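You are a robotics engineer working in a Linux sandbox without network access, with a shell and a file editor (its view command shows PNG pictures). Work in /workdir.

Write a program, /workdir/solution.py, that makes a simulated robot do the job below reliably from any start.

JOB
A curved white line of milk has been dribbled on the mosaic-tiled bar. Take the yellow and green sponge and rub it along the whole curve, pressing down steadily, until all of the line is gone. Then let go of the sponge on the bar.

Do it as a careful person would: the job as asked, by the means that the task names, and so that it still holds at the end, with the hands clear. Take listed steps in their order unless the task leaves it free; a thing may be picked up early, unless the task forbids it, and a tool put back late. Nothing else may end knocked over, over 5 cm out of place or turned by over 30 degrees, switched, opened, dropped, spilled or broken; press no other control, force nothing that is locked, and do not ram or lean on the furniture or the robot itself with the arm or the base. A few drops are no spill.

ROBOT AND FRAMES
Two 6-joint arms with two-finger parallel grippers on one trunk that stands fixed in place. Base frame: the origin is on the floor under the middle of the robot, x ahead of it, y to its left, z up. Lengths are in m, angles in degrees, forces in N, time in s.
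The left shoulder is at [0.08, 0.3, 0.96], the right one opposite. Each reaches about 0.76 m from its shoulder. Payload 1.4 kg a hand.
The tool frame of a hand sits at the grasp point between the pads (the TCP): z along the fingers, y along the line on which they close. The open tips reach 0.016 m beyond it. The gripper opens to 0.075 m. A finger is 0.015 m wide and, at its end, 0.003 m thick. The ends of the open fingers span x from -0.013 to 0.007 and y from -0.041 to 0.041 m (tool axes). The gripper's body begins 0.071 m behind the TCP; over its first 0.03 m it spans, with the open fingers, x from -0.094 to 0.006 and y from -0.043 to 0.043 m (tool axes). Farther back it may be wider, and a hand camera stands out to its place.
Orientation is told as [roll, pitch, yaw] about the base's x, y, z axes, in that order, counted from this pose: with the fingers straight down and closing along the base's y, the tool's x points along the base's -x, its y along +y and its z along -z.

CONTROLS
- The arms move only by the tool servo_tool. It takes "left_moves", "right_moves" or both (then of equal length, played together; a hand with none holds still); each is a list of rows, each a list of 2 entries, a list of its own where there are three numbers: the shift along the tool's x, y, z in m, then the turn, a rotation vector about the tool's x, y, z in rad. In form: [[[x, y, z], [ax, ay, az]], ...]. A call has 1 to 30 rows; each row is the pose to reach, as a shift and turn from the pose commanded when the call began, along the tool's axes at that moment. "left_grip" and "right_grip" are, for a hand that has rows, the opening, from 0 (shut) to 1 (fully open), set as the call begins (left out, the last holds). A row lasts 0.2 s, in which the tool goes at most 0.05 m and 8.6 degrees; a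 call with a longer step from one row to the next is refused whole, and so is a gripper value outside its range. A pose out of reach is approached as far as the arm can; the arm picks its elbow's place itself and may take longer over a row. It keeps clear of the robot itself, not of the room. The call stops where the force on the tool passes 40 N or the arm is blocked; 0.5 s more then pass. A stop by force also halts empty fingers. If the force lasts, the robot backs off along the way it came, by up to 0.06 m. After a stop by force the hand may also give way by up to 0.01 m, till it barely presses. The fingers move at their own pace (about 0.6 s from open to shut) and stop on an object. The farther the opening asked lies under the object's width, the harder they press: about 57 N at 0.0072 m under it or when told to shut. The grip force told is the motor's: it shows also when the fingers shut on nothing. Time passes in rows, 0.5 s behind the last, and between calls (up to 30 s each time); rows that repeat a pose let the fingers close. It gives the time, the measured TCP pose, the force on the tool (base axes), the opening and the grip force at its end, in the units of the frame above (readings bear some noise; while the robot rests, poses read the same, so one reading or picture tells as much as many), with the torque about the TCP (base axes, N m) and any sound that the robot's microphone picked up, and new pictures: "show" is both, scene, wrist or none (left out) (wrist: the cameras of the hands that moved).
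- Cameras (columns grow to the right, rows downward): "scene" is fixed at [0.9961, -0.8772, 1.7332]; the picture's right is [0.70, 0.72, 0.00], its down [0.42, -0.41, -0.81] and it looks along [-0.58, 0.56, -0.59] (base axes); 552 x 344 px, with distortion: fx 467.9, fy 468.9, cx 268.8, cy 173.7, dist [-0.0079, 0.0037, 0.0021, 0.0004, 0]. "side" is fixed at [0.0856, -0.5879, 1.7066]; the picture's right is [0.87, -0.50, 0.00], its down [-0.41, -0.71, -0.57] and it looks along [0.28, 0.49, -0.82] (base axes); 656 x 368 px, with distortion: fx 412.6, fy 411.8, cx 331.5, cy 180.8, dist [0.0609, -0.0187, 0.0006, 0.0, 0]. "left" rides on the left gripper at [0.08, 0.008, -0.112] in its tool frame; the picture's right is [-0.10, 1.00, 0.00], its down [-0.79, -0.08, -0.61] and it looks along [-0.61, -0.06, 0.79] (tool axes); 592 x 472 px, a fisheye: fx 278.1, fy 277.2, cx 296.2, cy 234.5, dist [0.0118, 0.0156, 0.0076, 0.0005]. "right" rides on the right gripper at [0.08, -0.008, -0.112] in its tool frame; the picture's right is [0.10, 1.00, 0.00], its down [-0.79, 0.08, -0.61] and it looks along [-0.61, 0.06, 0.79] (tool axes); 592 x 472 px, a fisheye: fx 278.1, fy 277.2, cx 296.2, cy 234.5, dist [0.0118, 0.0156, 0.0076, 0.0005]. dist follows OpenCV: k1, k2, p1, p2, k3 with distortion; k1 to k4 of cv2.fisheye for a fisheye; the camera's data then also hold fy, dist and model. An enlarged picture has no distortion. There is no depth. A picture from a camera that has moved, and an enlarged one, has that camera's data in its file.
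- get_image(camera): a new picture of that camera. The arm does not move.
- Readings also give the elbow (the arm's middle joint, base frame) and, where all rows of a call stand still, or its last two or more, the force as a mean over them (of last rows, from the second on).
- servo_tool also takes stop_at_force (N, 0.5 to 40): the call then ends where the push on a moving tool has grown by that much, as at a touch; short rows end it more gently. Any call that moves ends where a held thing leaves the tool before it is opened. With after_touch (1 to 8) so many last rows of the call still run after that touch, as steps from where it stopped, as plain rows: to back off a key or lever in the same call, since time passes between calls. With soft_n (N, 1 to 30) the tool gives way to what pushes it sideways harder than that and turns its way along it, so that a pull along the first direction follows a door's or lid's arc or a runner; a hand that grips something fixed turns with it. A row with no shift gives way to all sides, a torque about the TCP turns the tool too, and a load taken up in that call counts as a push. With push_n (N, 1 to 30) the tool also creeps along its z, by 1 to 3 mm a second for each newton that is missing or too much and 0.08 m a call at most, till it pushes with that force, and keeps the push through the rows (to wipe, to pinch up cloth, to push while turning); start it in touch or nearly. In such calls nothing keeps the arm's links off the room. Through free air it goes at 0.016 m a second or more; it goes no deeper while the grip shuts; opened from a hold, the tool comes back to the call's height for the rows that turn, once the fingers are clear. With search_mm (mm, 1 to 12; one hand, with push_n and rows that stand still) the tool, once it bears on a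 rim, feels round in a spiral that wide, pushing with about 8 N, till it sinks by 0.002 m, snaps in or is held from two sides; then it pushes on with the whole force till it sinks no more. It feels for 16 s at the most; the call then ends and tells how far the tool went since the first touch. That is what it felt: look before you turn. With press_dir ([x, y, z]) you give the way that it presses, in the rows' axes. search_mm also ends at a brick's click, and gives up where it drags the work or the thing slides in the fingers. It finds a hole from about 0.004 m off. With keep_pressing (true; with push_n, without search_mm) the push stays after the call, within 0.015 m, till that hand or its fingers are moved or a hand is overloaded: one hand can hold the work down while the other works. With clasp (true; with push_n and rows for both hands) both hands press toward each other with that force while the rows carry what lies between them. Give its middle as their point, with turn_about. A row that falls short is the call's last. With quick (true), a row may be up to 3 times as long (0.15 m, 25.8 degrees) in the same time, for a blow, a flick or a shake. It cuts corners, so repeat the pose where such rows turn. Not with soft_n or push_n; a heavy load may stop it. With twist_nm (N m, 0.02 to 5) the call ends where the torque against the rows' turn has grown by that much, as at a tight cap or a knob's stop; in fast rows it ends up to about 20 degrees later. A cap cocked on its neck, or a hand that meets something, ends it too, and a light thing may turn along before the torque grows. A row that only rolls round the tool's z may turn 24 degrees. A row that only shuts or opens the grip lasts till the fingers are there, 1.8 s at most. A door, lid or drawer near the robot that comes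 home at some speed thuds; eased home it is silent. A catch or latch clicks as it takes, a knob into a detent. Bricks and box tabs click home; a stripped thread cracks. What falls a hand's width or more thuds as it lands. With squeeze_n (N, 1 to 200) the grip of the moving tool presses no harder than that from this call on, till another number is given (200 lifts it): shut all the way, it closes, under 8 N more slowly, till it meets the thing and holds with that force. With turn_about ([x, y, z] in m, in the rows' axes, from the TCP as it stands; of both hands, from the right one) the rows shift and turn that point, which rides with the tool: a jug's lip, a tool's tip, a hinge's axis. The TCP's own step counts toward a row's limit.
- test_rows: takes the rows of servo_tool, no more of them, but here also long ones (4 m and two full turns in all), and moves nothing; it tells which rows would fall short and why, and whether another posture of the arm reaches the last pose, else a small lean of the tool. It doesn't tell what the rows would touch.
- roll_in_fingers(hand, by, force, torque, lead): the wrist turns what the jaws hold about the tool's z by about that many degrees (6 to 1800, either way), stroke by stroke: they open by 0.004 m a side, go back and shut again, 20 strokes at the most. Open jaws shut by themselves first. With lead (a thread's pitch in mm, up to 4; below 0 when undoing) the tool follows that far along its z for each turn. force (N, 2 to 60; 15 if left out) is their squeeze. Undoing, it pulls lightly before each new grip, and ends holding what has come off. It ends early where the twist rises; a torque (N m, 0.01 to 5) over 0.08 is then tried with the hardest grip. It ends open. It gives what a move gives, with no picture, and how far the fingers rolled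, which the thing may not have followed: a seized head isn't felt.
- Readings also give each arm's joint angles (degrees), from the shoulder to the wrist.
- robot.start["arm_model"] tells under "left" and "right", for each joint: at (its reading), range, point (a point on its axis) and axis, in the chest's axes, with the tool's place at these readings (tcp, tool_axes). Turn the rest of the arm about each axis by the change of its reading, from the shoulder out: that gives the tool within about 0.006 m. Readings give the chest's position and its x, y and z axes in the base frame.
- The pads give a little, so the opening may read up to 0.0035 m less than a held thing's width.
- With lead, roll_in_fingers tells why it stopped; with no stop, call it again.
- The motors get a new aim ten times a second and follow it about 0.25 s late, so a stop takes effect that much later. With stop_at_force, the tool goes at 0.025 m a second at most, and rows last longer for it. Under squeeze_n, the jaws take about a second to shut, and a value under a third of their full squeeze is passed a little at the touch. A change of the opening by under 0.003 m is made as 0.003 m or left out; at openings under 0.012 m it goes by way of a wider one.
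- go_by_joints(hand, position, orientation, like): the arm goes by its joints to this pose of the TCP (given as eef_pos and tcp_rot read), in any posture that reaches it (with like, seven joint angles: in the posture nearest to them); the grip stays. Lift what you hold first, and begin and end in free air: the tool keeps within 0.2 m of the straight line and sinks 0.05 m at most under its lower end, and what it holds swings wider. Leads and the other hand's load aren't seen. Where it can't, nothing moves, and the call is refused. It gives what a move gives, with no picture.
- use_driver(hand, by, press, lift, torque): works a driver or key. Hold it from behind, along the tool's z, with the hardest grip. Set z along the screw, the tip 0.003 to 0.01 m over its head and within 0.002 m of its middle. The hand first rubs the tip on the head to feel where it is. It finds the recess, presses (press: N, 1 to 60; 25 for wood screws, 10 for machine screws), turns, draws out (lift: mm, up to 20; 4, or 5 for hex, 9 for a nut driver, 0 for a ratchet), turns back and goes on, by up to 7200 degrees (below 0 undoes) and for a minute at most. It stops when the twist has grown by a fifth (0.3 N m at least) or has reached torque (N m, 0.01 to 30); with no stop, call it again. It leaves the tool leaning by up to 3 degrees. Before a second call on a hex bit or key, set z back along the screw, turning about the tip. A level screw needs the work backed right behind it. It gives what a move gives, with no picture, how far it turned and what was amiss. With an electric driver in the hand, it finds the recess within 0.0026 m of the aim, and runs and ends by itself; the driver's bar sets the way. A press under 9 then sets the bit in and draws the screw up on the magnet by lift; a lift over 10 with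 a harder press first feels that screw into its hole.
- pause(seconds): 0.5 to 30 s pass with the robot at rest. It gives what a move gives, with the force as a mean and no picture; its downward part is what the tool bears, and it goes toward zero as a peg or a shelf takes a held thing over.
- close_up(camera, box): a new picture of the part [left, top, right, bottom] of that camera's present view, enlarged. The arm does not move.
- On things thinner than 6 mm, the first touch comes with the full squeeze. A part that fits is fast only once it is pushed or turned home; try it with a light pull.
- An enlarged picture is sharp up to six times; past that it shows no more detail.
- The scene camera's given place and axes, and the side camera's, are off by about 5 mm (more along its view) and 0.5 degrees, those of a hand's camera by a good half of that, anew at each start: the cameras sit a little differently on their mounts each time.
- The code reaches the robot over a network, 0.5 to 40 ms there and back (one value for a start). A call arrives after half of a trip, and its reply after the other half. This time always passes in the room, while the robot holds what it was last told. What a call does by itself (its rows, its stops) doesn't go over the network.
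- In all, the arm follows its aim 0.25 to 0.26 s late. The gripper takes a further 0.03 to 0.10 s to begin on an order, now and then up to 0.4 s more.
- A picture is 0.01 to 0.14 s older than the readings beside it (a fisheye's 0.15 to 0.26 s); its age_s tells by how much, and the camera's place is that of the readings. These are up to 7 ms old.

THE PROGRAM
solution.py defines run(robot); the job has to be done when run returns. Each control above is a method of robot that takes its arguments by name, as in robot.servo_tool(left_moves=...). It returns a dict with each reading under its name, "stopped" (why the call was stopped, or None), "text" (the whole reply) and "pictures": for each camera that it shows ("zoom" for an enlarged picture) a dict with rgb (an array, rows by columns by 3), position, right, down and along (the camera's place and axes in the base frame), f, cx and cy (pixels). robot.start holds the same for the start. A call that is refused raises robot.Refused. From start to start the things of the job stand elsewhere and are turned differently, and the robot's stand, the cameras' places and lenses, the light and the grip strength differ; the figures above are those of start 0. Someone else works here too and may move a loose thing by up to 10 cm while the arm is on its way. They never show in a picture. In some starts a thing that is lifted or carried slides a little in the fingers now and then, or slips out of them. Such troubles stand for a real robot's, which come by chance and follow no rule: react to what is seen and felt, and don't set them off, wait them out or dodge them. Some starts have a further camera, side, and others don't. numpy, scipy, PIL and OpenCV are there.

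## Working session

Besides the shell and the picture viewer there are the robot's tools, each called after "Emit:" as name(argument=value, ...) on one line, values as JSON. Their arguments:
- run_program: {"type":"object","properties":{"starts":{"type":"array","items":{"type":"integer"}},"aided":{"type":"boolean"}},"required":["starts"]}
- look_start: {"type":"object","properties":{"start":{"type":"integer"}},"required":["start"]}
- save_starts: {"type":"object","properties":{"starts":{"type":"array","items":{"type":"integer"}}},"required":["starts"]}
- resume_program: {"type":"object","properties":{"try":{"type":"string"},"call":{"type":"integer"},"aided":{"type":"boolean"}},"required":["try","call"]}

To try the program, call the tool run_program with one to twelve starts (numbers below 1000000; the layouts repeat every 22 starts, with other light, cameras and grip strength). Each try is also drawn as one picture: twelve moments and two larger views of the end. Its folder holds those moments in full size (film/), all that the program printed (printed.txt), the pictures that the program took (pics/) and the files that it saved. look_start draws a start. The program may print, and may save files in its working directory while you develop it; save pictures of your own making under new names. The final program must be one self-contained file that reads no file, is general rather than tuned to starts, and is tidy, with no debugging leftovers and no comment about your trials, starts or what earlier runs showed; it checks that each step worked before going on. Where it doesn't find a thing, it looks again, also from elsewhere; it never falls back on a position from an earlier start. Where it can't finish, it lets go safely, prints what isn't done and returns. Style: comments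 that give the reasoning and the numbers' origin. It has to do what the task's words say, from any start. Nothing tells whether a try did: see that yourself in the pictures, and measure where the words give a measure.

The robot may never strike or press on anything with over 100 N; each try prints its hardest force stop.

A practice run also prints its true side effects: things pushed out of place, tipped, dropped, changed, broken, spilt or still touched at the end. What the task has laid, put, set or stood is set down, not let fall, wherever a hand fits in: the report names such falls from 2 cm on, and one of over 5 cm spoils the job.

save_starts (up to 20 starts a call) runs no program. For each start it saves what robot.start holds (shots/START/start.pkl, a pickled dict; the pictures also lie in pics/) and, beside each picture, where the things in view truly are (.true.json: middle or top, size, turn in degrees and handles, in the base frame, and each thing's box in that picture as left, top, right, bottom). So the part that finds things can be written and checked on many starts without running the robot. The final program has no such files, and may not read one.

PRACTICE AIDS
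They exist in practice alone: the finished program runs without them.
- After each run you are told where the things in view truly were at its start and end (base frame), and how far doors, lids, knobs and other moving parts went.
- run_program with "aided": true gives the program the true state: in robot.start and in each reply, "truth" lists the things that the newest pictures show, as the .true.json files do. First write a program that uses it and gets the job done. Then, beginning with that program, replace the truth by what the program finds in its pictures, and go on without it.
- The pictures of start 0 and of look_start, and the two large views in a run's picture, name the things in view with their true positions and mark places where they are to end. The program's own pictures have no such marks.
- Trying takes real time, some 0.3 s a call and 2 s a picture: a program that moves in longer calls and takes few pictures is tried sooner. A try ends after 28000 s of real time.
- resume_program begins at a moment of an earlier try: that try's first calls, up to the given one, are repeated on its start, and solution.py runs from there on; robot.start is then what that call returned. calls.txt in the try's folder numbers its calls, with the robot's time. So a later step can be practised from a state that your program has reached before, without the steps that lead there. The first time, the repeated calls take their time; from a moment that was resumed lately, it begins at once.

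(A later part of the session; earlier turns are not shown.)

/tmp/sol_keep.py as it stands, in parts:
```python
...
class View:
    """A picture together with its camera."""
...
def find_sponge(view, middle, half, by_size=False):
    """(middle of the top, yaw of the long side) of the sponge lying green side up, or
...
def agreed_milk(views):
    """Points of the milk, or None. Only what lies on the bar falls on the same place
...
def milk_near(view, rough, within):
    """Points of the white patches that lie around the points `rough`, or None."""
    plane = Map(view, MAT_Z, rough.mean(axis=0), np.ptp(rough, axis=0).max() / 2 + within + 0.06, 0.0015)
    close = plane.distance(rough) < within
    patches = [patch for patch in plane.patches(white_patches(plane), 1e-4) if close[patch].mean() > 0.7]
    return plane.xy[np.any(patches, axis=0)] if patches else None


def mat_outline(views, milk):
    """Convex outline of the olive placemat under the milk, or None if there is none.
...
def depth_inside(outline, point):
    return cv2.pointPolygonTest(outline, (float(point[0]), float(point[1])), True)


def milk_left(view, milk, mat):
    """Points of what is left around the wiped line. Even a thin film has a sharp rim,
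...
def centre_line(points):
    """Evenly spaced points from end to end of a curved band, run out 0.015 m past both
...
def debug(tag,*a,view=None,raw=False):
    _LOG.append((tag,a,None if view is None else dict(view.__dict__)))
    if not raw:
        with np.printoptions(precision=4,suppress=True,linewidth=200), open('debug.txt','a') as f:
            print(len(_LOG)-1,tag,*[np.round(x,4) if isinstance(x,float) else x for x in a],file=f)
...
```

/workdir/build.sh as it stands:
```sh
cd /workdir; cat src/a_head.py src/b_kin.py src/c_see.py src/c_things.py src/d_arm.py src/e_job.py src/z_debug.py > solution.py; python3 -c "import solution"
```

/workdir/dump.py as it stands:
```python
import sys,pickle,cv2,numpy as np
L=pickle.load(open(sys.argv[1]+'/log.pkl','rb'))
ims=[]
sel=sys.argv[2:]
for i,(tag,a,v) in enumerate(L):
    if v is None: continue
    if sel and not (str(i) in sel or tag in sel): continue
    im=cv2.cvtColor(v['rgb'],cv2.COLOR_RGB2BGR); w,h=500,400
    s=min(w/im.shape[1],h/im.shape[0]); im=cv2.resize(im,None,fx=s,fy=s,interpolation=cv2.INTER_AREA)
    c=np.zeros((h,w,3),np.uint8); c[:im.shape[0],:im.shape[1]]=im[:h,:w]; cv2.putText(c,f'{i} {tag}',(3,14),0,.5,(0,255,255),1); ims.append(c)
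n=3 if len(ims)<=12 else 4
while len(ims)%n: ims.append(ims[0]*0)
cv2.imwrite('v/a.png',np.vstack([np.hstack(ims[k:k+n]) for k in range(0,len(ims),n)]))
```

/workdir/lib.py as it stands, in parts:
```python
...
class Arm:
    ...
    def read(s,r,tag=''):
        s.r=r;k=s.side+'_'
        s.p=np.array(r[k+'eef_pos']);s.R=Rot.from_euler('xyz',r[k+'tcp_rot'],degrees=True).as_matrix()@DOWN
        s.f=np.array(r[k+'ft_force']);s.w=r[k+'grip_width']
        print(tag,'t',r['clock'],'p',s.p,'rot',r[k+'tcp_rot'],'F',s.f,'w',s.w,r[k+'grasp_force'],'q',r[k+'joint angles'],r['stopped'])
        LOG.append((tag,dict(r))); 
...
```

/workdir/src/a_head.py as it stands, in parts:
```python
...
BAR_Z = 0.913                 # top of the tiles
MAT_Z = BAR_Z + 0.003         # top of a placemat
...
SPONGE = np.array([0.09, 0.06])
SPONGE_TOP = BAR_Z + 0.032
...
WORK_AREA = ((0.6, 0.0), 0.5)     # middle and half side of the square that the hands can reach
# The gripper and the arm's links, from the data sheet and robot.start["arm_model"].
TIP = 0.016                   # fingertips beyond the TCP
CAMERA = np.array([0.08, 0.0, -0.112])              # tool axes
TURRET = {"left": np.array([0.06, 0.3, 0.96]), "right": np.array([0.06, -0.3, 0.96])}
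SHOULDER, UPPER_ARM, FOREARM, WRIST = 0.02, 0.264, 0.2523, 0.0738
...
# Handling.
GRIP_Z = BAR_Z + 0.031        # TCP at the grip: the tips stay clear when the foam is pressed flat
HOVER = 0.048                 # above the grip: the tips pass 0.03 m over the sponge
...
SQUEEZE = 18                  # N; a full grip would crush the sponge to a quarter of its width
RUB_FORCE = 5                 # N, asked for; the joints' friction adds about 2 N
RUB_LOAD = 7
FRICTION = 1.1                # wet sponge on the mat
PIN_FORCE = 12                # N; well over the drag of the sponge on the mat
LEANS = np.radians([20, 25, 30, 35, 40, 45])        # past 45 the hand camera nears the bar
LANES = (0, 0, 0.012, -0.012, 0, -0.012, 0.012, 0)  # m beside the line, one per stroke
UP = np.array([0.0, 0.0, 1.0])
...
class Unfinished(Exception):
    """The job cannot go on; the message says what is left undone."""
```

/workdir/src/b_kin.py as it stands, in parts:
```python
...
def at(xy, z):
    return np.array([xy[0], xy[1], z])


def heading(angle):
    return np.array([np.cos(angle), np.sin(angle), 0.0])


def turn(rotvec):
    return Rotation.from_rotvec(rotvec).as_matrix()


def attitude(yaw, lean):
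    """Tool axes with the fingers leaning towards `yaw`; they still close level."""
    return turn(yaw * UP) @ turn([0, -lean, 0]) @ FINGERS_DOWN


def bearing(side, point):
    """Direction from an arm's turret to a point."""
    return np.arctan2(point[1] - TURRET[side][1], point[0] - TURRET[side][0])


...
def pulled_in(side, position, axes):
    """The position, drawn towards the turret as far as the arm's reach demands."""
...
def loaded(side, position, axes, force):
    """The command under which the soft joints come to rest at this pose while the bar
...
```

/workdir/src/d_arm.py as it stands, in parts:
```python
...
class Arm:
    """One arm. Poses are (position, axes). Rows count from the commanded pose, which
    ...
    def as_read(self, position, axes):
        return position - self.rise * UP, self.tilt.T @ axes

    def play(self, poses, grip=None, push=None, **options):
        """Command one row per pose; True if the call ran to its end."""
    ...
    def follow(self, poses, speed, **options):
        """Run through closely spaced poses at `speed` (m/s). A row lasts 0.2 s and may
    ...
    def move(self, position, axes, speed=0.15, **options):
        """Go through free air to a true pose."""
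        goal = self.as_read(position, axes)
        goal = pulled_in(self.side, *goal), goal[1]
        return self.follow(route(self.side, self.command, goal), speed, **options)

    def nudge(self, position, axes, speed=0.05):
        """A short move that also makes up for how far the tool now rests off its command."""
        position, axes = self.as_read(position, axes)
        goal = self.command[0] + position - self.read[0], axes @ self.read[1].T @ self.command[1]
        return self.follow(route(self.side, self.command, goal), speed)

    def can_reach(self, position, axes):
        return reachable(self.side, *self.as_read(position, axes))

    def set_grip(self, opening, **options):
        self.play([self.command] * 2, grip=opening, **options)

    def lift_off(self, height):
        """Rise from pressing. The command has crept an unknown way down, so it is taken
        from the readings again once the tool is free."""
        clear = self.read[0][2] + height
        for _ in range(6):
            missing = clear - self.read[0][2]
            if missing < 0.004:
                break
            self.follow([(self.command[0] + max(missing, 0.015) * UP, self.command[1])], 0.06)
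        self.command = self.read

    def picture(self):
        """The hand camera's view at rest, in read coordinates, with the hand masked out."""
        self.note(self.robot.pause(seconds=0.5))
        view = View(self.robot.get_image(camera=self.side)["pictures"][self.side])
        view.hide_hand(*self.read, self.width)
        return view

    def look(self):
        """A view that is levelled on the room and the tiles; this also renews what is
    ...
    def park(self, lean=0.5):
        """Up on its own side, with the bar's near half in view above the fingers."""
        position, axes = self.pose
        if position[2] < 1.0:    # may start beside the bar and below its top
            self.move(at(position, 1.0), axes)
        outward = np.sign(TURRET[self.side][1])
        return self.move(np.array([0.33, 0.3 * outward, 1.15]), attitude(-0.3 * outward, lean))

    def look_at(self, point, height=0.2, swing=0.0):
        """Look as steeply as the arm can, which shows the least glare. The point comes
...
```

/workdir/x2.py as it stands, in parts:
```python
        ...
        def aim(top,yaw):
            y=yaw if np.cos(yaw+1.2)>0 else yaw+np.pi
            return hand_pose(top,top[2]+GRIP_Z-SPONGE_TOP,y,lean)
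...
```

View /workdir/v/a.png

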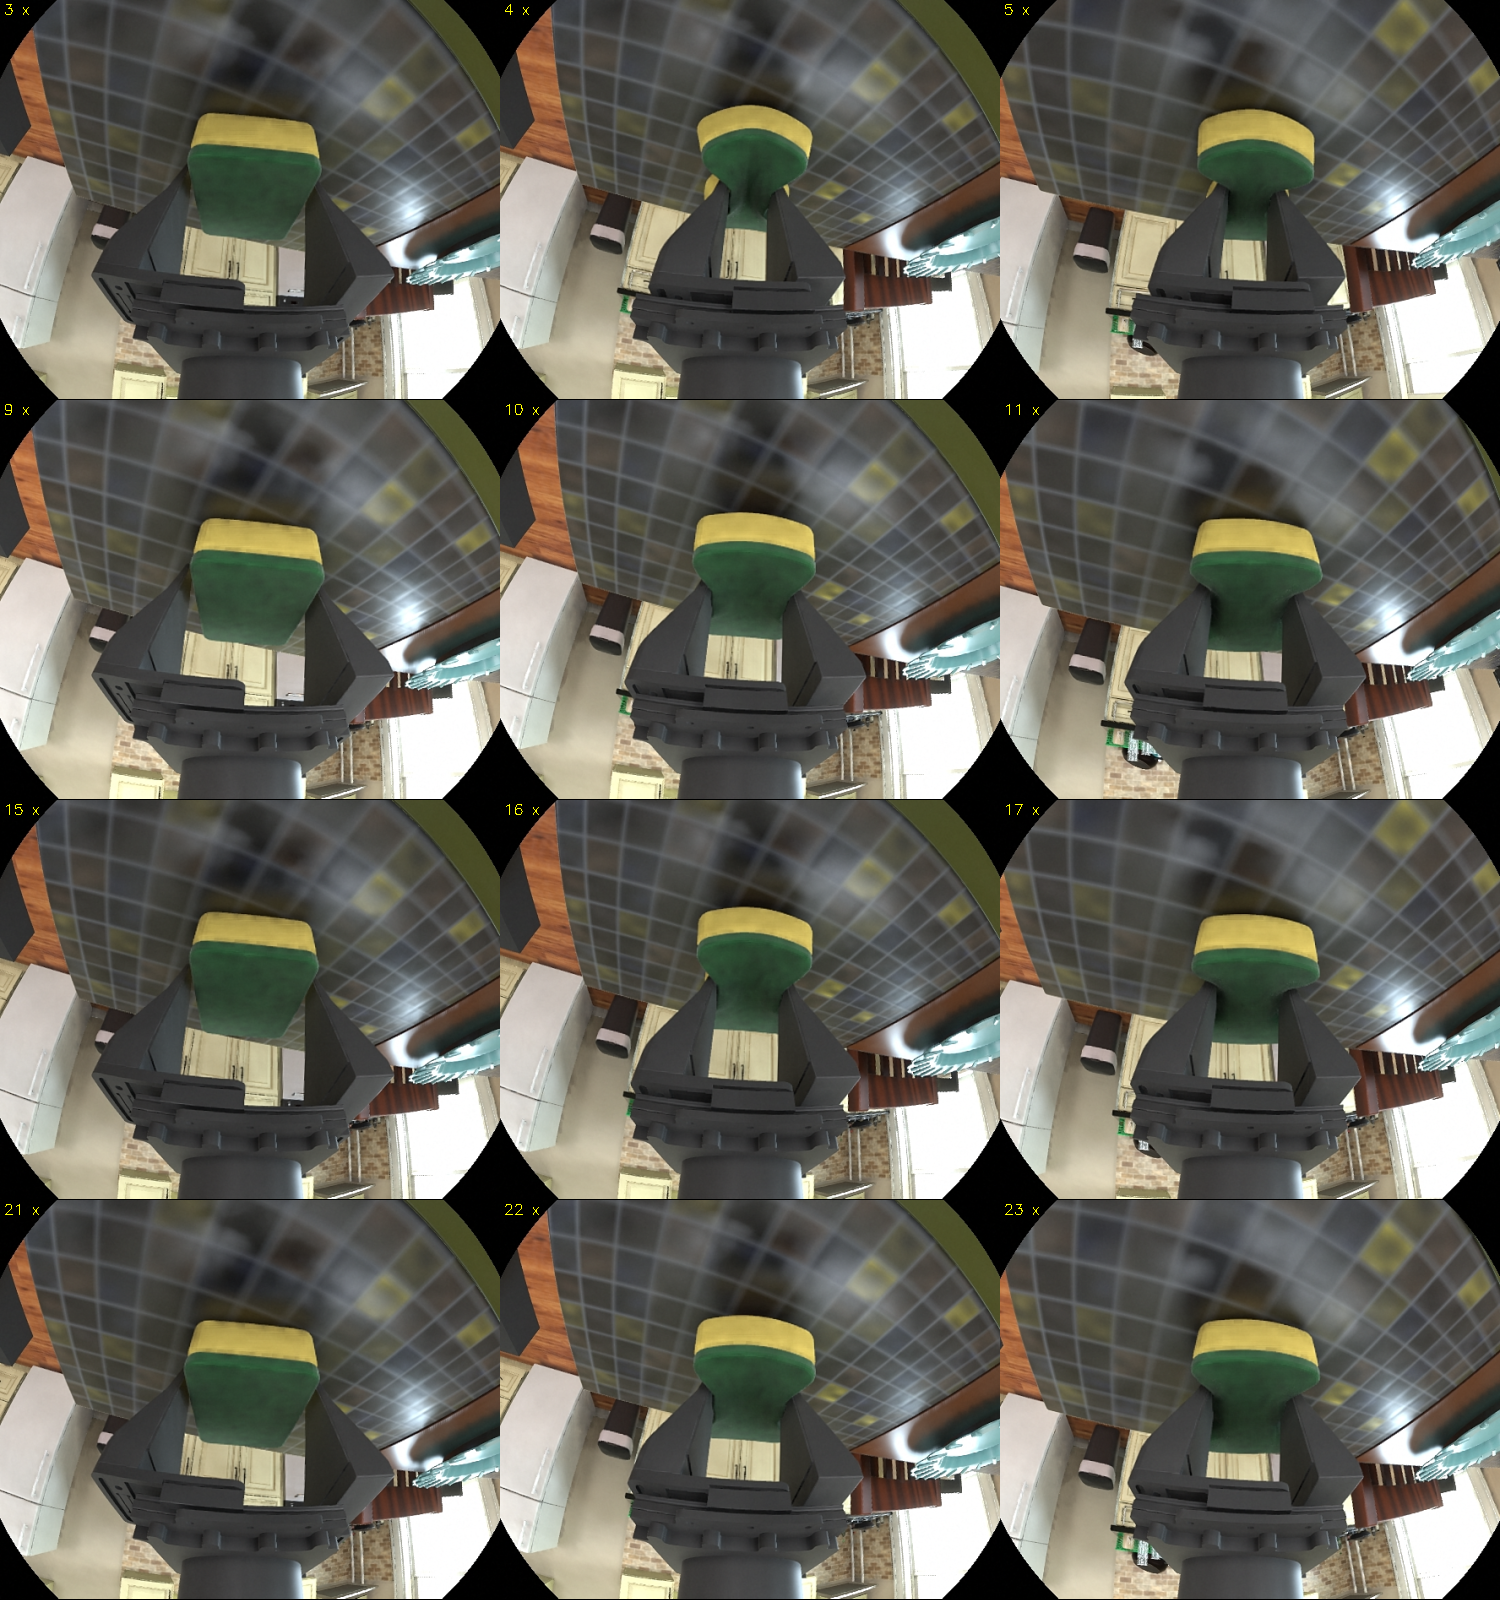

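```bash
cd /workdir; python3 - <<'E'
import re
p='src/a_head.py'; s=open(p).read()
s=s.replace('''TIP = 0.016                   # fingertips beyond the TCP
''','''TIP = 0.016                   # fingertips beyond the TCP
TIP_DROP = 0.017              # a leaning fingertip's lowest corner below the TCP
''')
a=s.index('GRIP_Z = '); b=s.index('RUB_FORCE')
s=s[:a]+'''TIP_GAP = 0.010               # tips over the bar at the grip. Past mid-height the foam rolls out of
                              # the fingers; much lower, they would scrape when it is pressed flat.
GRIP_Z = BAR_Z + TIP_GAP + TIP_DROP
HOVER = 0.052                 # above the grip: the tips pass 0.03 m over the sponge
CARRY = 0.018                 # low, so that a sponge that slips out has nowhere to fall
SQUEEZE = 12                  # N; beds the fingers in the foam without folding it
'''+s[b:]
open(p,'w').write(s)
p='src/b_kin.py'; s=open(p).read()
s=s.replace('''def turn(rotvec):''','''def skew(angle):
    """An angle between two lines, which have no front and back: within a quarter turn."""
    return (angle + np.pi / 2) % np.pi - np.pi / 2


def turn(rotvec):''')
open(p,'w').write(s)
p='src/d_arm.py'; s=open(p).read()
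a=s.index('    def lift_off'); b=s.index('    def picture')
s=s[:a]+'''    def press(self, force, rows, **options):
        """Sink until the tool pushes down with this force (0.003 m a row through air)."""
        return self.play([self.command] * rows, push=force, **options)

    def rise_to(self, z, tolerance):
        """Bring the read height up to z after pressing. The command has crept an unknown
        way down, so its height is taken from the readings again once the tool is free."""
        for _ in range(8):
            missing = z - self.read[0][2]
            if missing < tolerance:
                break
            self.follow([(self.command[0] + max(missing, 2 * tolerance) * UP, self.command[1])], 0.06)
        self.command = at(self.command[0], self.read[0][2]), self.command[1]

'''+s[b:]
open(p,'w').write(s.rstrip()+'\n\n\n')
E
cat > src/e_job.py <<'E'
# ---------------------------------------------------------------- the job

def hand_pose(middle, z, yaw, lean):
    """The tool pose that has the held sponge's middle over a point. Leaning fingers bite
    ahead of the TCP; a steep lean means a far line, where a grip further back adds reach."""
    ahead = np.interp(lean, LEANS[[0, -1]], [0.004, 0.014])
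    return at(middle, z) - ahead * heading(yaw), attitude(yaw, lean)


def tip_pose(point, yaw, lean):
    axes = attitude(yaw, lean)
    return point - TIP * axes[:, 2], axes


def backed_off(position, axes, height=HOVER):
    """Back along the fingers until the tool is that much higher."""
    return position + axes[:, 2] * height / axes[2, 2], axes


class Job:
    def __init__(self, robot):
        self.robot = robot
        self.arms = [Arm(robot, side) for side in ("right", "left")]
        self.wiper, self.holder = self.arms
        self.overview = {}       # each arm's view from its parking place
        self.rough = None        # points of the milk, good to about 0.015 m
        self.mat = None          # outline of the placemat as the wiper sees it
        self.pinned = False
        self.lean = None         # of the fingers in the sponge, while it is held
        self.grip_height = None  # of the TCP over the held sponge's underside
        self.rest = None         # where the sponge is put down: (middle, yaw)

    # ------------------------------------------------------------ looking

    def fixed_views(self):
        return [View(self.robot.get_image(camera=name)["pictures"][name])
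                for name in ("scene", "side") if name in self.robot.start["pictures"]]

    def survey(self):
        """Find the milk and the sponge roughly, and share out the work between the hands."""
        for arm in self.arms:
            arm.park()
        self.overview = {arm: arm.look() for arm in self.arms}
        # The parked arms may hide the bar from a fixed camera that saw it at the start.
        views = list(self.overview.values()) + [
            View(picture) for name, picture in self.robot.start["pictures"].items() if name in ("scene", "side")]
        self.rough = agreed_milk(views)
        for arm in self.arms:
            if self.rough is None:
                views.append(arm.look_at(WORK_AREA[0], height=0.28))
                arm.park()
                self.rough = agreed_milk(views)
        if self.rough is None:
            raise Unfinished("no milk was found")
        sponge = self.search_sponge(views)
        self.wiper, self.holder = sorted(
            self.arms, key=lambda arm: np.linalg.norm(sponge[0] - TURRET[arm.side]))
        return sponge

    def search_sponge(self, views=()):
        """The sponge from the given views, else from new ones from several places."""
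        def all_views():
            yield from views
            self.wiper.park()
            yield self.wiper.look()
            yield from self.fixed_views()
            for arm in [self.wiper] if self.pinned else self.arms:
                for place in ((0.62, 0.3), (0.42, 0.3), (0.55, 0.0)):
                    yield arm.look_at(np.array(place) * [1, np.sign(TURRET[arm.side][1])], height=0.25)
                arm.park()

        for view in all_views():
            sponge = find_sponge(view, *WORK_AREA)
            if sponge is not None:
                return sponge
        raise Unfinished("the sponge was not found lying flat on the bar")

    def see_milk(self, arm):
        """The milk and the mat's outline from close by, in this arm's own coordinates."""
        for height, swing, within in ((0.2, 0, 0.03), (0.24, 0.35, 0.13), (0.26, -0.35, 0.13)):
            view = arm.look_at(self.rough.mean(axis=0), height, swing)
            milk = milk_near(view, self.rough, within)
            # The rough outline is blown up by the cameras' disagreement, about 0.02 m.
            if milk is not None and np.ptp(milk, axis=0).max() > np.ptp(self.rough, axis=0).max() - 0.035:
                debug("milk", arm.side, milk.mean(axis=0), np.ptp(milk, axis=0), np.ptp(self.rough, axis=0))
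                self.rough = milk
                break
        return self.rough, mat_outline([view, self.overview[arm]], self.rough)

    # ------------------------------------------------------------ the sponge

    def in_reach(self, position, axes, spare=0.0):
        """Can the wiper come down to this pose from above, even if it lay `spare` farther?"""
        position = position + spare * heading(bearing(self.wiper.side, position))
        return all(self.wiper.can_reach(*pose) for pose in (
            (position, axes), (position + CARRY * UP, axes), backed_off(position, axes)))

    def wiping_lean(self, line):
        """The least lean of the fingers with which the sponge reaches the whole line."""
        yaw = bearing(self.wiper.side, line.mean(axis=0))
        return next((lean for lean in LEANS if all(
            self.in_reach(*hand_pose(point, GRIP_Z, yaw, lean)) for point in line)), LEANS[-1])

    def plan_grip(self, top, yaw, least_lean):
        """(yaw, lean) of a grip across the sponge's short side with the fingers closing
        level, or None. The lean is kept for wiping, so the sponge stays flat."""
        away = bearing(self.wiper.side, top)
        way = away + skew(yaw - away)
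        return next(((way, lean) for lean in LEANS[LEANS >= least_lean]
                     if self.in_reach(*hand_pose(top, GRIP_Z, way, lean), spare=0.01)), None)

    def settle_over(self, sponge, aim):
        """Hover over the pose aim(top, yaw) and correct by sight until the sponge lies as
        expected; it may have been moved meanwhile. Returns (the sponge as last seen or
        None, the pose or None). The descent is thus measured from the hand itself."""
        arm, pose = self.wiper, aim(*sponge)
        for attempt in range(5):
            hover = backed_off(*pose)
            near = attempt and np.linalg.norm(hover[0] - arm.pose[0]) < 0.02
            (arm.nudge if near else arm.move)(*hover)
            expected, sponge = sponge, find_sponge(arm.look(), sponge[0], 0.2, by_size=True)
            if sponge is None:
                break
            pose = aim(*sponge)
            miss = pose[1].T @ (backed_off(*pose)[0] - arm.pose[0])
            twist = Rotation.from_matrix(pose[1].T @ arm.pose[1]).magnitude()
            debug("hover", sponge, miss, np.degrees(twist))
            # The jaws clear the sponge by 0.0075 m a side; the descent mends the rest.
            if abs(miss[1]) < 0.004 and np.linalg.norm(miss) < 0.012 and twist < 0.06:
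                return sponge, pose
            if np.linalg.norm(sponge[0] - expected[0]) > 0.04 or not self.in_reach(*pose):
                break
        return sponge, None

    def slide_sponge(self, sponge, least_lean):
        """Far out, the wrist can only grip a sponge that points at the robot. So two
        fingertips are pressed into its top to turn it that way and, if need be, to draw
        it closer. They sit just beyond its middle: any nearer, friction rolls it over."""
        arm = self.wiper
        away = bearing(arm.side, sponge[0])
        crosswise = skew(sponge[1] - away)

        def tips(top):
            return top + 0.006 * heading(away) - 0.014 * UP

        # The hand swings evenly about its bearing, where it reaches farthest.
        plans = [(twist, lean) for twist in crosswise * np.array([0.9, 0.6, 0.3, 0]) for lean in LEANS]
        twist, lean = next(((twist, lean) for twist, lean in plans if self.in_reach(
            *tip_pose(tips(sponge[0]), away + twist / 2, lean), spare=0.01)), (0, LEANS[-1]))
        arm.set_grip(0.45)
        sponge, pose = self.settle_over(sponge, lambda top, _: tip_pose(tips(top), away + twist / 2, lean))
        if pose is not None:
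            (top, yaw), inward = sponge, -heading(away)
            needed = next((way for way in np.arange(0, 0.15, 0.01)
                           if self.plan_grip(top + (way - 0.01) * inward, yaw - twist, least_lean)), 0.15)
            # The bar surely reaches as near as the mat or the milk that lie on it.
            near_edge = (self.rough if self.mat is None else self.mat)[..., 0].min()
            way = np.clip((top[0] - near_edge - SPONGE[0] / 2) / -inward[0], 0, needed)
            debug("slide", top, np.degrees([crosswise, twist, lean]), needed, way)
            arm.nudge(*backed_off(*pose, 0.02))
            arm.nudge(*pose)
            debug("sliding", pose[0], arm.pose[0], arm.force)
            # The soft wrist trails its command by about a tenth of the turn.
            for place in (top, top + way * inward):
                arm.move(*tip_pose(tips(place), away - 0.6 * twist, lean), speed=0.04)
                debug("sliding", place, arm.pose[0], arm.force, view=arm.picture())
            arm.move(*backed_off(*arm.pose), speed=0.05)
            sponge = top + way * inward, yaw - twist
            sponge = find_sponge(arm.look(), sponge[0], 0.2, by_size=True)
            debug("slid", sponge)
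        arm.set_grip(1)
        return sponge

    def straddle(self, position, axes):
        """Lower the open fingers beside the sponge until they feel the bar, then raise
        them to gripping height. False if they land on the sponge instead."""
        arm = self.wiper
        arm.nudge(*backed_off(position, axes, 0.025))
        arm.nudge(position, axes)
        arm.press(3, 12)
        debug("touch", position, arm.pose[0] - position, arm.force)
        # On the foam they would stop 0.025 m higher than on the bar.
        if arm.pose[0][2] > position[2] - TIP_GAP + 0.013:
            return False
        arm.rise = BAR_Z + TIP_DROP - arm.read[0][2]
        arm.rise_to(arm.read[0][2] + TIP_GAP, 0.002)
        return True

    def holds_sponge(self):
        """Under SQUEEZE the foam gives to about 0.04 m; its rim alone, to under 0.01 m."""
        return self.lean is not None and 0.02 < self.wiper.width < 0.055

    def take_sponge(self, sponge, least_lean):
        arm = self.wiper
        for _ in range(8):
            sponge = sponge or self.search_sponge()
            grip = self.plan_grip(*sponge, least_lean)
            if grip is None:
                sponge = self.slide_sponge(sponge, least_lean)
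                continue
            way, lean = grip
            sponge, pose = self.settle_over(
                sponge, lambda top, yaw: hand_pose(top, top[2] + GRIP_Z - SPONGE_TOP, way + skew(yaw - way), lean))
            if pose is None:
                continue
            if not self.straddle(*pose):
                arm.rise_to(arm.read[0][2] + 0.04, 0.005)
                continue
            debug("down", arm.pose[0], np.degrees(grip), arm.force, view=arm.picture())
            arm.set_grip(0, squeeze_n=SQUEEZE)
            self.lean, self.grip_height = lean, arm.pose[0][2] - BAR_Z
            self.rest = self.rest or (self.resting_place(sponge[0][:2]), way)
            arm.move(arm.pose[0] + CARRY * UP, pose[1], speed=0.05)
            debug("lifted", arm.width, self.grip_height, view=arm.picture())
            if self.holds_sponge():
                return
            self.let_go()
            sponge = None
        raise Unfinished("the sponge could not be gripped")

    def resting_place(self, found):
        """Where the sponge was found, which may be at the bar's very edge, so up to 0.04 m
        closer to the milk as long as it stays on the bare tiles."""
        inward = self.rough.mean(axis=0) - found
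        places = found + np.outer([0.04, 0.03, 0.02, 0.01], inward / np.linalg.norm(inward))
        return next((place for place in places
                     if self.mat is None or depth_inside(self.mat, place) < -0.07), found)

    def carry_to(self, middle, yaw):
        self.wiper.move(*hand_pose(middle, MAT_Z + self.grip_height + CARRY, yaw, self.lean), speed=0.1)
        return self.holds_sponge()

    def let_go(self):
        """Open the fingers and draw them back, out of the sponge's sides."""
        arm = self.wiper
        arm.set_grip(1)
        self.lean = None
        arm.move(*backed_off(*arm.pose), speed=0.05)

    def put_down(self):
        """Set the sponge on the tiles and only then open the fingers. One that is
        already sliding out is set down on the spot."""
        arm, (middle, yaw) = self.wiper, self.rest
        if not self.in_reach(*hand_pose(middle, GRIP_Z, yaw, self.lean)):
            yaw = bearing(arm.side, middle)
        if self.holds_sponge() and self.carry_to(middle, yaw):
            arm.move(*hand_pose(middle, BAR_Z + self.grip_height + 0.004, yaw, self.lean), speed=0.04)
            arm.press(2, 6)
            debug("set down", arm.pose[0], arm.force)
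            arm.rise_to(arm.read[0][2] + 0.002, 0.002)
        self.let_go()

    # ------------------------------------------------------------ the mat

    def pin_mat(self):
        """Hold the mat down with the free hand's open fingertips: loose, it slides with
        the sponge and shakes the milk apart. In line with the strokes, their drag
        cannot turn it; 0.17 m away, the two hands clear each other."""
        arm = self.holder
        milk, mat = self.see_milk(arm)
        if mat is None:
            arm.park()
            return
        line = centre_line(milk)
        chord = (line[-1] - line[0]) / np.linalg.norm(line[-1] - line[0])
        spots = line.mean(axis=0) + np.mgrid[-0.3:0.31:0.01, -0.3:0.31:0.01].reshape(2, -1).T
        gap = np.linalg.norm(spots[:, None] - line, axis=2).min(axis=1)
        lever = np.abs((spots - line.mean(axis=0)) @ [-chord[1], chord[0]])
        own_side = (spots[:, 1] - line[:, 1].mean()) * TURRET[arm.side][1] > 0
        order = np.argsort(lever + 0.3 * gap + 5 * np.maximum(0.17 - gap, 0))
        for spot in spots[order][(own_side & (gap > 0.13))[order]]:
            if depth_inside(mat, spot) < 0.045:      # room for both fingertips
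                continue
            for lean in np.radians([10, 20, 30]):
                touch, axes = at(spot, MAT_Z + TIP_DROP), attitude(bearing(arm.side, spot), lean)
                if arm.can_reach(touch, axes) and arm.can_reach(touch + 0.06 * UP, axes):
                    arm.move(touch + 0.06 * UP, axes)
                    arm.move(touch + 0.02 * UP, axes, speed=0.05)
                    self.pinned = True
                    for _ in range(3):
                        arm.press(PIN_FORCE, 20, keep_pressing=True)
                        debug("pin", spot, arm.pose[0], arm.force, cv2.boundingRect((mat * 1000).astype(np.int32)))
                        if arm.force[2] > 0.6 * PIN_FORCE and arm.pose[0][2] < touch[2] + 0.015:
                            return
                    raise Unfinished("the placemat could not be held down")
        raise Unfinished("there is no place to hold the placemat")

    def unpin_mat(self):
        if self.pinned:
            self.holder.rise_to(self.holder.read[0][2] + 0.05, 0.005)
            self.pinned = False

    # ------------------------------------------------------------ wiping

    def rub(self, line):
        """Stroke to and fro along the line without lifting, until done or the sponge is lost."""
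        arm = self.wiper
        yaw = bearing(arm.side, line.mean(axis=0))
        tangent = np.gradient(ndimage.gaussian_filter1d(line, 2, axis=0, mode="nearest"), axis=0)
        tangent /= np.linalg.norm(tangent, axis=1, keepdims=True)

        def pose(point):
            # Pressed, the foam gives about 0.005 m.
            position, axes = arm.as_read(*hand_pose(point, MAT_Z + self.grip_height - 0.005, yaw, self.lean))
            return pulled_in(arm.side, position, axes), axes

        def command(point, way):
            return loaded(arm.side, *pose(point), RUB_LOAD * at(-FRICTION * way, 1))

        if not self.carry_to(line[0], yaw):
            return
        arm.follow([(pose(line[0])[0] + 0.008 * UP, pose(line[0])[1])], 0.04)
        arm.follow([command(line[0], np.zeros(2))], 0.04, push=RUB_FORCE)
        debug("pressed", arm.read[0] - pose(line[0])[0], arm.force)
        for stroke, lane in enumerate(LANES):
            way = -1 if stroke % 2 else 1
            points = (line + lane * tangent[:, ::-1] * [-1, 1])[::way]
            commands = [command(point, way * direction) for point, direction in zip(points, tangent[::way])]
            half = len(commands) // 2
            done = arm.follow(commands[:half], 0.045, push=RUB_FORCE)
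            debug("stroke", pose(points[half - 1]), way * tangent[::way][half - 1], arm.command, arm.read, arm.force, arm.width, done, raw=True)
            done = done and arm.follow(commands[half:], 0.045, push=RUB_FORCE)
            debug("stroke", pose(points[-1]), way * tangent[::way][-1], arm.command, arm.read, arm.force, arm.width, done, raw=True)
            if not (done and self.holds_sponge()):
                break
        debug("rubbed", done, arm.width, view=arm.picture())
        # Ease off sideways first, so that the sponge does not flick when it comes free.
        here = (arm.read[0] + (hand_pose([0, 0], 0, yaw, self.lean)[0] * -1))[:2]
        arm.follow([command(here, np.zeros(2))], 0.05)
        arm.follow([pose(here)], 0.05)
        arm.rise_to(pose(here)[0][2] + 0.005 + CARRY, 0.005)

    def work(self):
        sponge = self.survey()
        self.pin_mat()
        milk, self.mat = self.see_milk(self.wiper)
        left = milk
        for _ in range(4):
            line = centre_line(left)
            # Start, and so also end, at the end far from the holding hand.
            if (line[0, 1] - line[-1, 1]) * TURRET[self.holder.side][1] > 0:
                line = line[::-1]
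            debug("line", line[::5], np.degrees(self.wiping_lean(line)))
            self.take_sponge(sponge, self.wiping_lean(line))
            self.rub(line)
            self.put_down()
            sponge = find_sponge(self.wiper.look(), self.rest[0], 0.2, by_size=True)
            debug("rests", sponge, self.rest)
            debug("inspect", milk, self.mat, raw=True)
            left = milk_left(self.wiper.look_at(milk.mean(axis=0)), milk, self.mat)
            debug("left", None if left is None else (len(left), left.mean(axis=0)))
            if left is None:
                break
        else:
            raise Unfinished("some milk is left")

    def stand_back(self):
        if self.lean is not None:
            self.put_down()
        self.unpin_mat()
        for arm in self.arms:
            arm.park()


def run(robot):
    job = Job(robot)
    try:
        job.work()
    except (Unfinished, robot.Refused) as trouble:
        print(f"Not done: {trouble}")
    job.stand_back()
    debug("second", view=job.holder.look_at(job.rough.mean(axis=0))); job.holder.park()
E
sh build.sh
```

```text
(no output)
```

Emit:
run_program(starts=[0,9,1,13])

```text
start 0: the program ran to its end; ended at 161 s after 97 calls; force stops 0; side effects: none; picture: runs/013_start0/film.png
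truly, at the start (base frame, m): sponge middle [0.49, -0.244, 0.929]; placemat middle [0.495, 0.107, 0.914], turned -90.0 degrees; mug middle [0.129, 0.607, 0.961], turned -130.0 degrees
truly, at the end (base frame, m): sponge middle [0.491, -0.183, 0.929]; placemat middle [0.5, 0.108, 0.914], turned -90.0 degrees; mug middle [0.129, 0.607, 0.961], turned -130.0 degrees

start 9: the program ran to its end; ended at 125 s after 92 calls; force stops 0; side effects: none; picture: runs/013_start9/film.png
truly, at the start (base frame, m): sponge middle [0.634, -0.136, 0.929]; placemat middle [0.545, 0.257, 0.914], turned -90.0 degrees
truly, at the end (base frame, m): sponge middle [0.634, -0.136, 0.929]; placemat middle [0.548, 0.26, 0.914], turned -90.0 degrees
Not done: the sponge could not be gripped

start 1: the program ran to its end; ended at 31 s after 22 calls; force stops 0; side effects: none; picture: runs/013_start1/film.png
truly, at the start (base frame, m): sponge middle [0.627, -0.196, 0.929]; placemat middle [0.645, 0.157, 0.914], turned -90.0 degrees
truly, at the end (base frame, m): sponge middle [0.627, -0.196, 0.929]; placemat middle [0.645, 0.157, 0.914], turned -90.0 degrees; mug middle [0.279, 0.657, 0.961], turned -130.0 degrees
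Not done: there is no place to hold the placemat

start 13: the program ran to its end; ended at 127 s after 100 calls; force stops 0; side effects: none; picture: runs/013_start13/film.png
truly, at the start (base frame, m): sponge middle [0.623, -0.32, 0.929]; mug middle [0.129, 0.557, 0.961], turned -130.0 degrees; placemat middle [0.495, 0.057, 0.914], turned -90.0 degrees; coffee bean jar middle [0.22, 0.69, 0.973], turned -90.0 degrees; ground coffee glass middle [0.36, 0.72, 0.951], turned -90.0 degrees
truly, at the end (base frame, m): sponge middle [0.623, -0.32, 0.929]; placemat middle [0.499, 0.056, 0.914], turned -90.0 degrees; mug middle [0.129, 0.557, 0.961], turned -130.0 degrees
Not done: the sponge could not be gripped
```

```bash
cd /workdir; for s in 0 1; do cat runs/013_start$s/debug.txt; echo; done; head -40 runs/013_start9/debug.txt; echo;  head -40 runs/013_start13/debug.txt
```

```text
0 look right [-2.0317  1.7534 -0.9365] 0.0002 0.2583
1 look left [ 1.9742  0.8848 -3.1524] 0.0014 0.2626
2 sponge fit [ 0.4942 -0.2416  1.9362  1.0042] 0.0015
3 look left [ 2.7916  0.0041 -3.6044] -0.0002 0.2656
4 milk left [ 0.439  -0.0196] [0.0765 0.1485] [0.094 0.16 ]
5 pin [0.4326 0.2294] [0.4326 0.2311 0.9322] [ 2.7 -1.4 13.3] (237, -419, 445, 750)
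6 look right [-3.127  -0.1178 -0.702 ] -0.003 0.3469
7 milk right [ 0.4413 -0.0068] [0.075 0.147] [0.0765 0.1485]
8 line [[ 0.4069 -0.0838]
 [ 0.4252 -0.0612]
 [ 0.4469 -0.042 ]
 [ 0.4562 -0.0154]
 [ 0.4533  0.0135]
 [ 0.4354  0.036 ]
 [ 0.4186  0.0593]] 20.0
9 look right [-2.3887  1.0881 -0.3018] -0.0025 0.3877
10 sponge fit [ 0.49   -0.2428  1.9405  1.0112] 0.0005
11 hover (array([ 0.4887, -0.2421,  0.9465]), np.float64(1.9404878574522277)) [ 0.0048 -0.004  -0.0027] 1.9644
12 look right [-2.0556  0.6379 -0.4369] -0.0046 0.3931
13 sponge fit [ 0.4886 -0.2399  1.9417  0.9952] 0.0004
14 hover (array([ 0.4891, -0.2402,  0.9444]), np.float64(1.9417483061655305)) [-0.0002  0.0028 -0.0043] 0.4023
15 slide [ 0.4891 -0.2402  0.9444] [-76.7222 -69.05    20.    ] 0.0 0.0
16 sliding [ 0.4902 -0.2369  0.9454] [ 0.4888 -0.2359  0.9545] [-2.3  0.3  3.3]
17 sliding [ 0.4891 -0.2402  0.9444] [ 0.4947 -0.2414  0.956 ] [3.  0.8 4.6]
18 sliding [ 0.4891 -0.2402  0.9444] [ 0.4947 -0.2414  0.9558] [-0.8  0.8  3.3]
19 look right [-2.188   1.2777 -0.6231] -0.0036 0.3971
20 sponge fit [ 0.5008 -0.2411  0.103   1.0077] 0.0004
21 slid (array([ 0.5001, -0.2418,  0.946 ]), np.float64(0.10300594261242842))
22 look right [-0.98    1.351  -0.3213] -0.0051 0.3491
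23 sponge fit [ 0.4982 -0.2379  3.2596  1.0134] 0.0008
24 hover (array([ 0.4965, -0.2383,  0.9466]), np.float64(3.259603704890416)) [ 0.001   0.004  -0.0071] 1.6186
25 look right [-0.8975  1.2419 -0.2619] -0.005 0.3373
26 sponge fit [ 0.4978 -0.2376  0.1149  1.0104] 0.0008
27 hover (array([ 0.4964, -0.2379,  0.9463]), np.float64(0.11488133333797393)) [0.0019 0.0002 0.0002] 0.3688
28 touch [ 0.4924 -0.2383  0.9413] [ 0.0011  0.0003 -0.014 ] [ 2.3 -0.6  5.7]
29 down [ 0.4928 -0.2383  0.9398] [ 5.9018 20.    ] [-4.6 -1.  -2.2]
30 lifted 0.0374 0.0275
31 pressed [ 0.0023 -0.0015  0.0001] [-4.5 -2.8  6.5]
48 rubbed True 0.0377
49 set down [ 0.4891 -0.1757  0.941 ] [3.9 2.  4. ]
50 look right [-2.3487  0.6559 -0.5513] -0.004 0.5502
51 sponge fit [ 0.4897 -0.1791  0.0904  1.008 ] 0.0007
52 rests (array([ 0.4887, -0.1791,  0.9459]), np.float64(0.09040601573770744)) (array([ 0.4871, -0.199 ]), np.float64(0.10300594261242846))
54 look right [-3.5093 -1.2696 -1.0472] -0.0092 0.2648
55 rim [-0.0546  0.6744  0.9147  1.2031] 1.0
56 left None
57 look left [ 2.5182  0.0866 -3.8223] -0.0001 0.2778
58 second
59 end scene
60 end side

0 look right [ 0.8273 -0.1544  0.4136] -0.0012 0.2599
1 look left [1.8044 3.9286 2.1872] -0.0023 0.1811
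2 sponge fit [ 0.6275 -0.1979 -1.2641  0.9587] 0.0024
3 look left [3.8076 2.173  3.0067] -0.013 0.2729
4 look left [ 4.5346 -0.0571  3.0442] -0.0146 0.2493
5 milk left [ 0.5788 -0.3257] [0.246 0.015] [0.266 0.048]
6 look left [3.8352 1.5853 3.3144] -0.0169 0.2314
7 second
8 end scene
9 end side

0 look right [-2.3259  1.9747 -0.3984] 0.003 0.2296
1 look left [1.2001 4.6983 3.273 ] -0.0065 0.3755
2 sponge fit [ 0.6394 -0.1366 -1.2667  0.9434] 0.0021
3 look left [3.0166 3.1676 3.0459] -0.0061 0.626
4 milk left [0.4925 0.131 ] [0.075 0.147] [0.086 0.158]
5 pin [0.4762 0.3829] [0.4745 0.385  0.9299] [ 3.6 -0.3 13.4] (383, 25, 325, 460)
6 look right [-2.1256  0.2512 -0.6808] -0.0029 0.3695
7 milk right [0.4932 0.1503] [0.0765 0.15  ] [0.075 0.147]
8 line [[0.4595 0.073 ]
 [0.4784 0.0953]
 [0.4997 0.1151]
 [0.5085 0.1422]
 [0.5057 0.1712]
 [0.4875 0.1936]
 [0.4683 0.2155]] 45.0
9 look right [-1.796   1.3568 -0.3757] -0.0005 0.4071
10 sponge fit [ 0.6246 -0.1266  1.917   0.667 ] 0.0046
11 look right [-0.9841  2.2797 -0.2702] -0.0033 0.2344
12 sponge fit [ 0.6316 -0.1341  1.8187  0.9064] 0.0022
13 look right [-1.7162  2.1074 -1.3103] -0.0024 0.3742
14 sponge fit [ 0.6374 -0.135   1.9367  0.9431] 0.0021
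15 hover (array([ 0.6456, -0.1271,  0.9396]), np.float64(1.9366972687430164)) [-0.0078 -0.0024  0.02  ] 1.9509
16 look right [-1.4483  1.1969 -0.5958] -0.0025 0.3949
17 look right [-0.8396  2.3596 -0.1501] -0.0036 0.2283
18 sponge fit [ 0.6314 -0.1331  1.8451  0.9154] 0.0018
19 look right [-1.4967  2.6201 -0.6767] -0.0035 0.3922
20 look right [-1.0124  2.1025 -0.4473] -0.003 0.2457
21 sponge fit [ 0.6344 -0.135   1.838   0.9235] 0.0022
22 look right [-1.2794  2.4862 -0.4961] -0.0043 0.386
23 look right [-1.0413  2.465  -0.0777] -0.003 0.2402
24 sponge fit [ 0.6304 -0.1347  1.8205  0.9119] 0.0022
25 look right [-1.6683  2.6019 -0.9835] -0.0033 0.3739
26 look right [-1.3424  2.5351 -0.1611] -0.0004 0.2501
27 sponge fit [ 0.6321 -0.1351 -1.2965  0.9205] 0.0021
28 look right [-1.5299  2.2283 -1.1065] -0.0029 0.3686
29 look right [-1.128   2.3123 -0.2886] -0.0019 0.2441
30 sponge fit [ 0.6334 -0.1351  1.8245  0.9163] 0.0022
31 look right [-1.4448  2.4888 -0.6786] -0.0037 0.3947
32 look left [3.0897 3.3908 3.118 ] -0.0061 0.6211
33 second

0 look right [-0.4111  1.0228 -1.1396] 0.0007 0.3707
1 look left [ 0.6536 -0.4664  1.6562] -0.0005 0.3842
2 sponge fit [ 0.6267 -0.3136  1.2968  0.943 ] 0.0009
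3 look left [ 0.9504 -0.8292  1.5745] -0.0014 0.3896
4 milk left [ 0.4424 -0.0585] [0.075  0.1485] [0.086 0.156]
5 pin [0.4469 0.1921] [0.4459 0.1922 0.9294] [ 1.1  0.  12. ] (324, -371, 349, 657)
6 look right [-1.1756  0.8442 -1.2638] 0.0002 0.373
7 milk right [ 0.4449 -0.0602] [0.075 0.147] [0.075  0.1485]
8 line [[ 0.4104 -0.1375]
 [ 0.429  -0.1153]
 [ 0.4506 -0.0959]
 [ 0.4601 -0.0694]
 [ 0.4574 -0.0405]
 [ 0.4402 -0.0175]
 [ 0.4203  0.0036]] 20.0
9 look right [-3.9885  1.044  -1.1088] 0.0107 0.2371
10 sponge fit [ 0.6445 -0.339  -0.2298  0.8124] 0.0043
11 look right [ 0.3762  1.9712 -1.0471] 0.0046 0.4298
12 sponge fit [ 0.627  -0.3136  1.3072  0.937 ] 0.001
13 look right [-3.9944  1.6923 -1.4637] 0.0095 0.2366
14 sponge fit [ 0.6369 -0.3421 -0.2808  0.7084] 0.0035
15 look right [ 0.3217  1.867  -1.0892] 0.0045 0.4412
16 sponge fit [ 0.627  -0.3136  1.3065  0.9378] 0.001
17 look right [-4.9864  1.5943 -0.9976] 0.0123 0.2284
18 sponge fit [ 0.6418 -0.3403  2.8963  0.7453] 0.0036
19 look right [ 0.313   1.9997 -1.0798] 0.0058 0.4444
20 sponge fit [ 0.627  -0.3136  1.3072  0.937 ] 0.001
21 look right [-4.4516  1.6325 -1.3624] 0.0106 0.2452
22 look right [ 0.2893  1.8972 -1.141 ] 0.0052 0.4435
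23 sponge fit [ 0.627  -0.3136  1.3072  0.937 ] 0.001
24 look right [-4.0501  1.6957 -1.0494] 0.0104 0.245
25 look right [ 0.4041  1.9611 -0.9785] 0.0045 0.422
26 sponge fit [ 0.627  -0.3136  1.3072  0.937 ] 0.001
27 look right [-4.0623  1.5437 -1.3536] 0.0101 0.2501
28 look right [ 0.4012  1.9496 -1.0044] 0.0045 0.4254
29 sponge fit [ 0.627  -0.3136  1.3037  0.9371] 0.0011
30 look right [-2.7019  2.8991 -1.5073] 0.0028 0.2722
31 look right [ 0.3274  1.5196 -1.0326] 0.0017 0.4279
32 sponge fit [ 0.6305 -0.3213  1.3071  0.9284] 0.0014
33 look right [-0.8326  1.9048 -1.9976] 0.0022 0.3291
```

View /workdir/runs/013_start0/film.png

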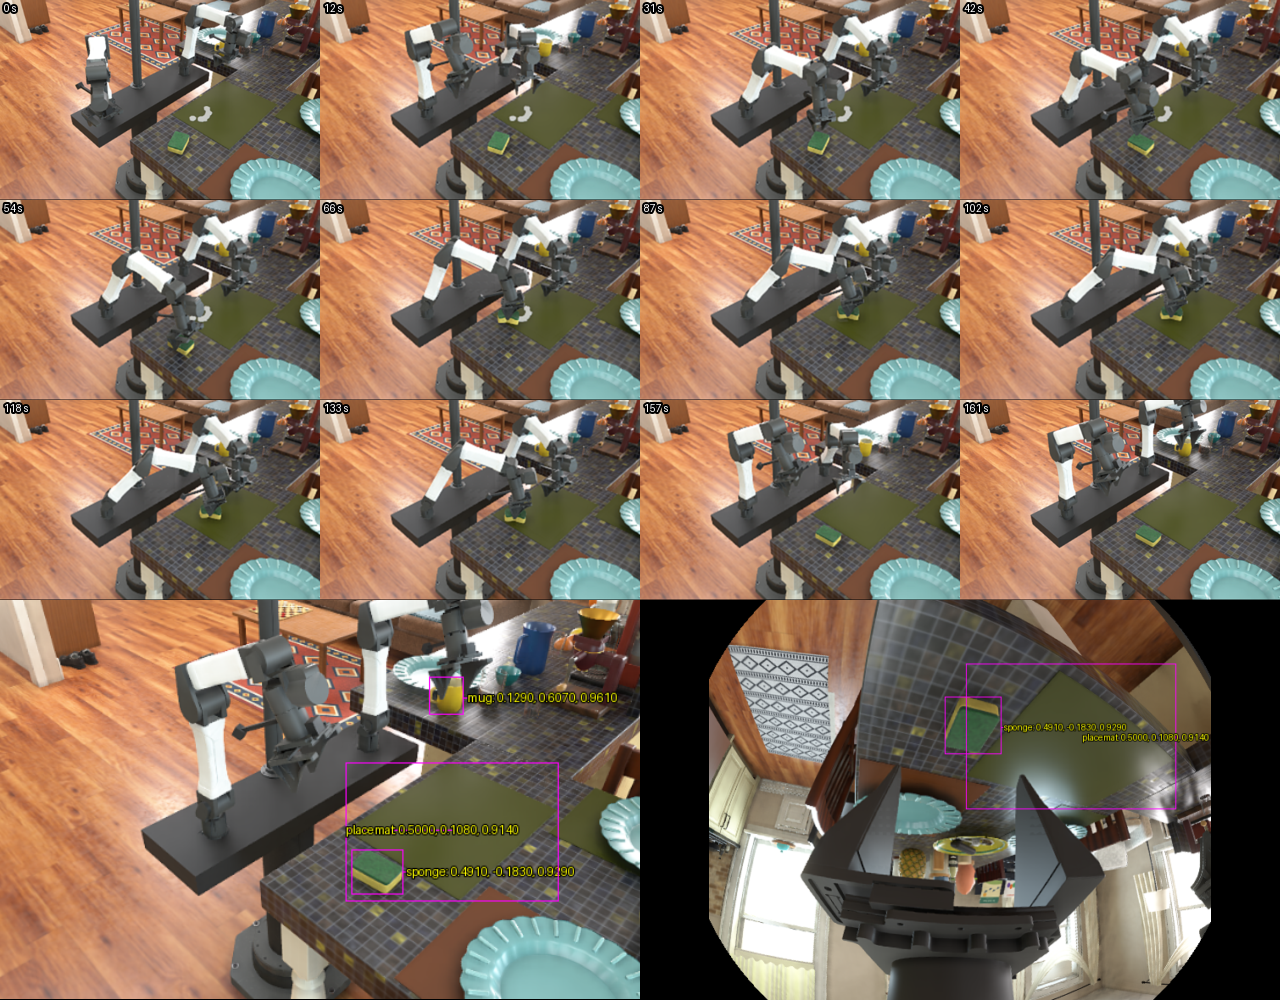

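```bash
cd /workdir; python3 dump.py runs/013_start9 9 13 16; cp v/a.png v/p1.png; python3 dump.py runs/013_start13 9 11 13; cp v/a.png v/p2.png; python3 dump.py runs/013_start1 0 1 4; cp v/a.png v/p3.png; python3 dump.py runs/013_start0 1 3 54;  python3 -c "
import cv2,numpy as np
cv2.imwrite('v/a.png',np.vstack([cv2.imread(f'v/{n}.png') for n in ('p1','p2','p3','a')]))"
```

```text
(no output)
```

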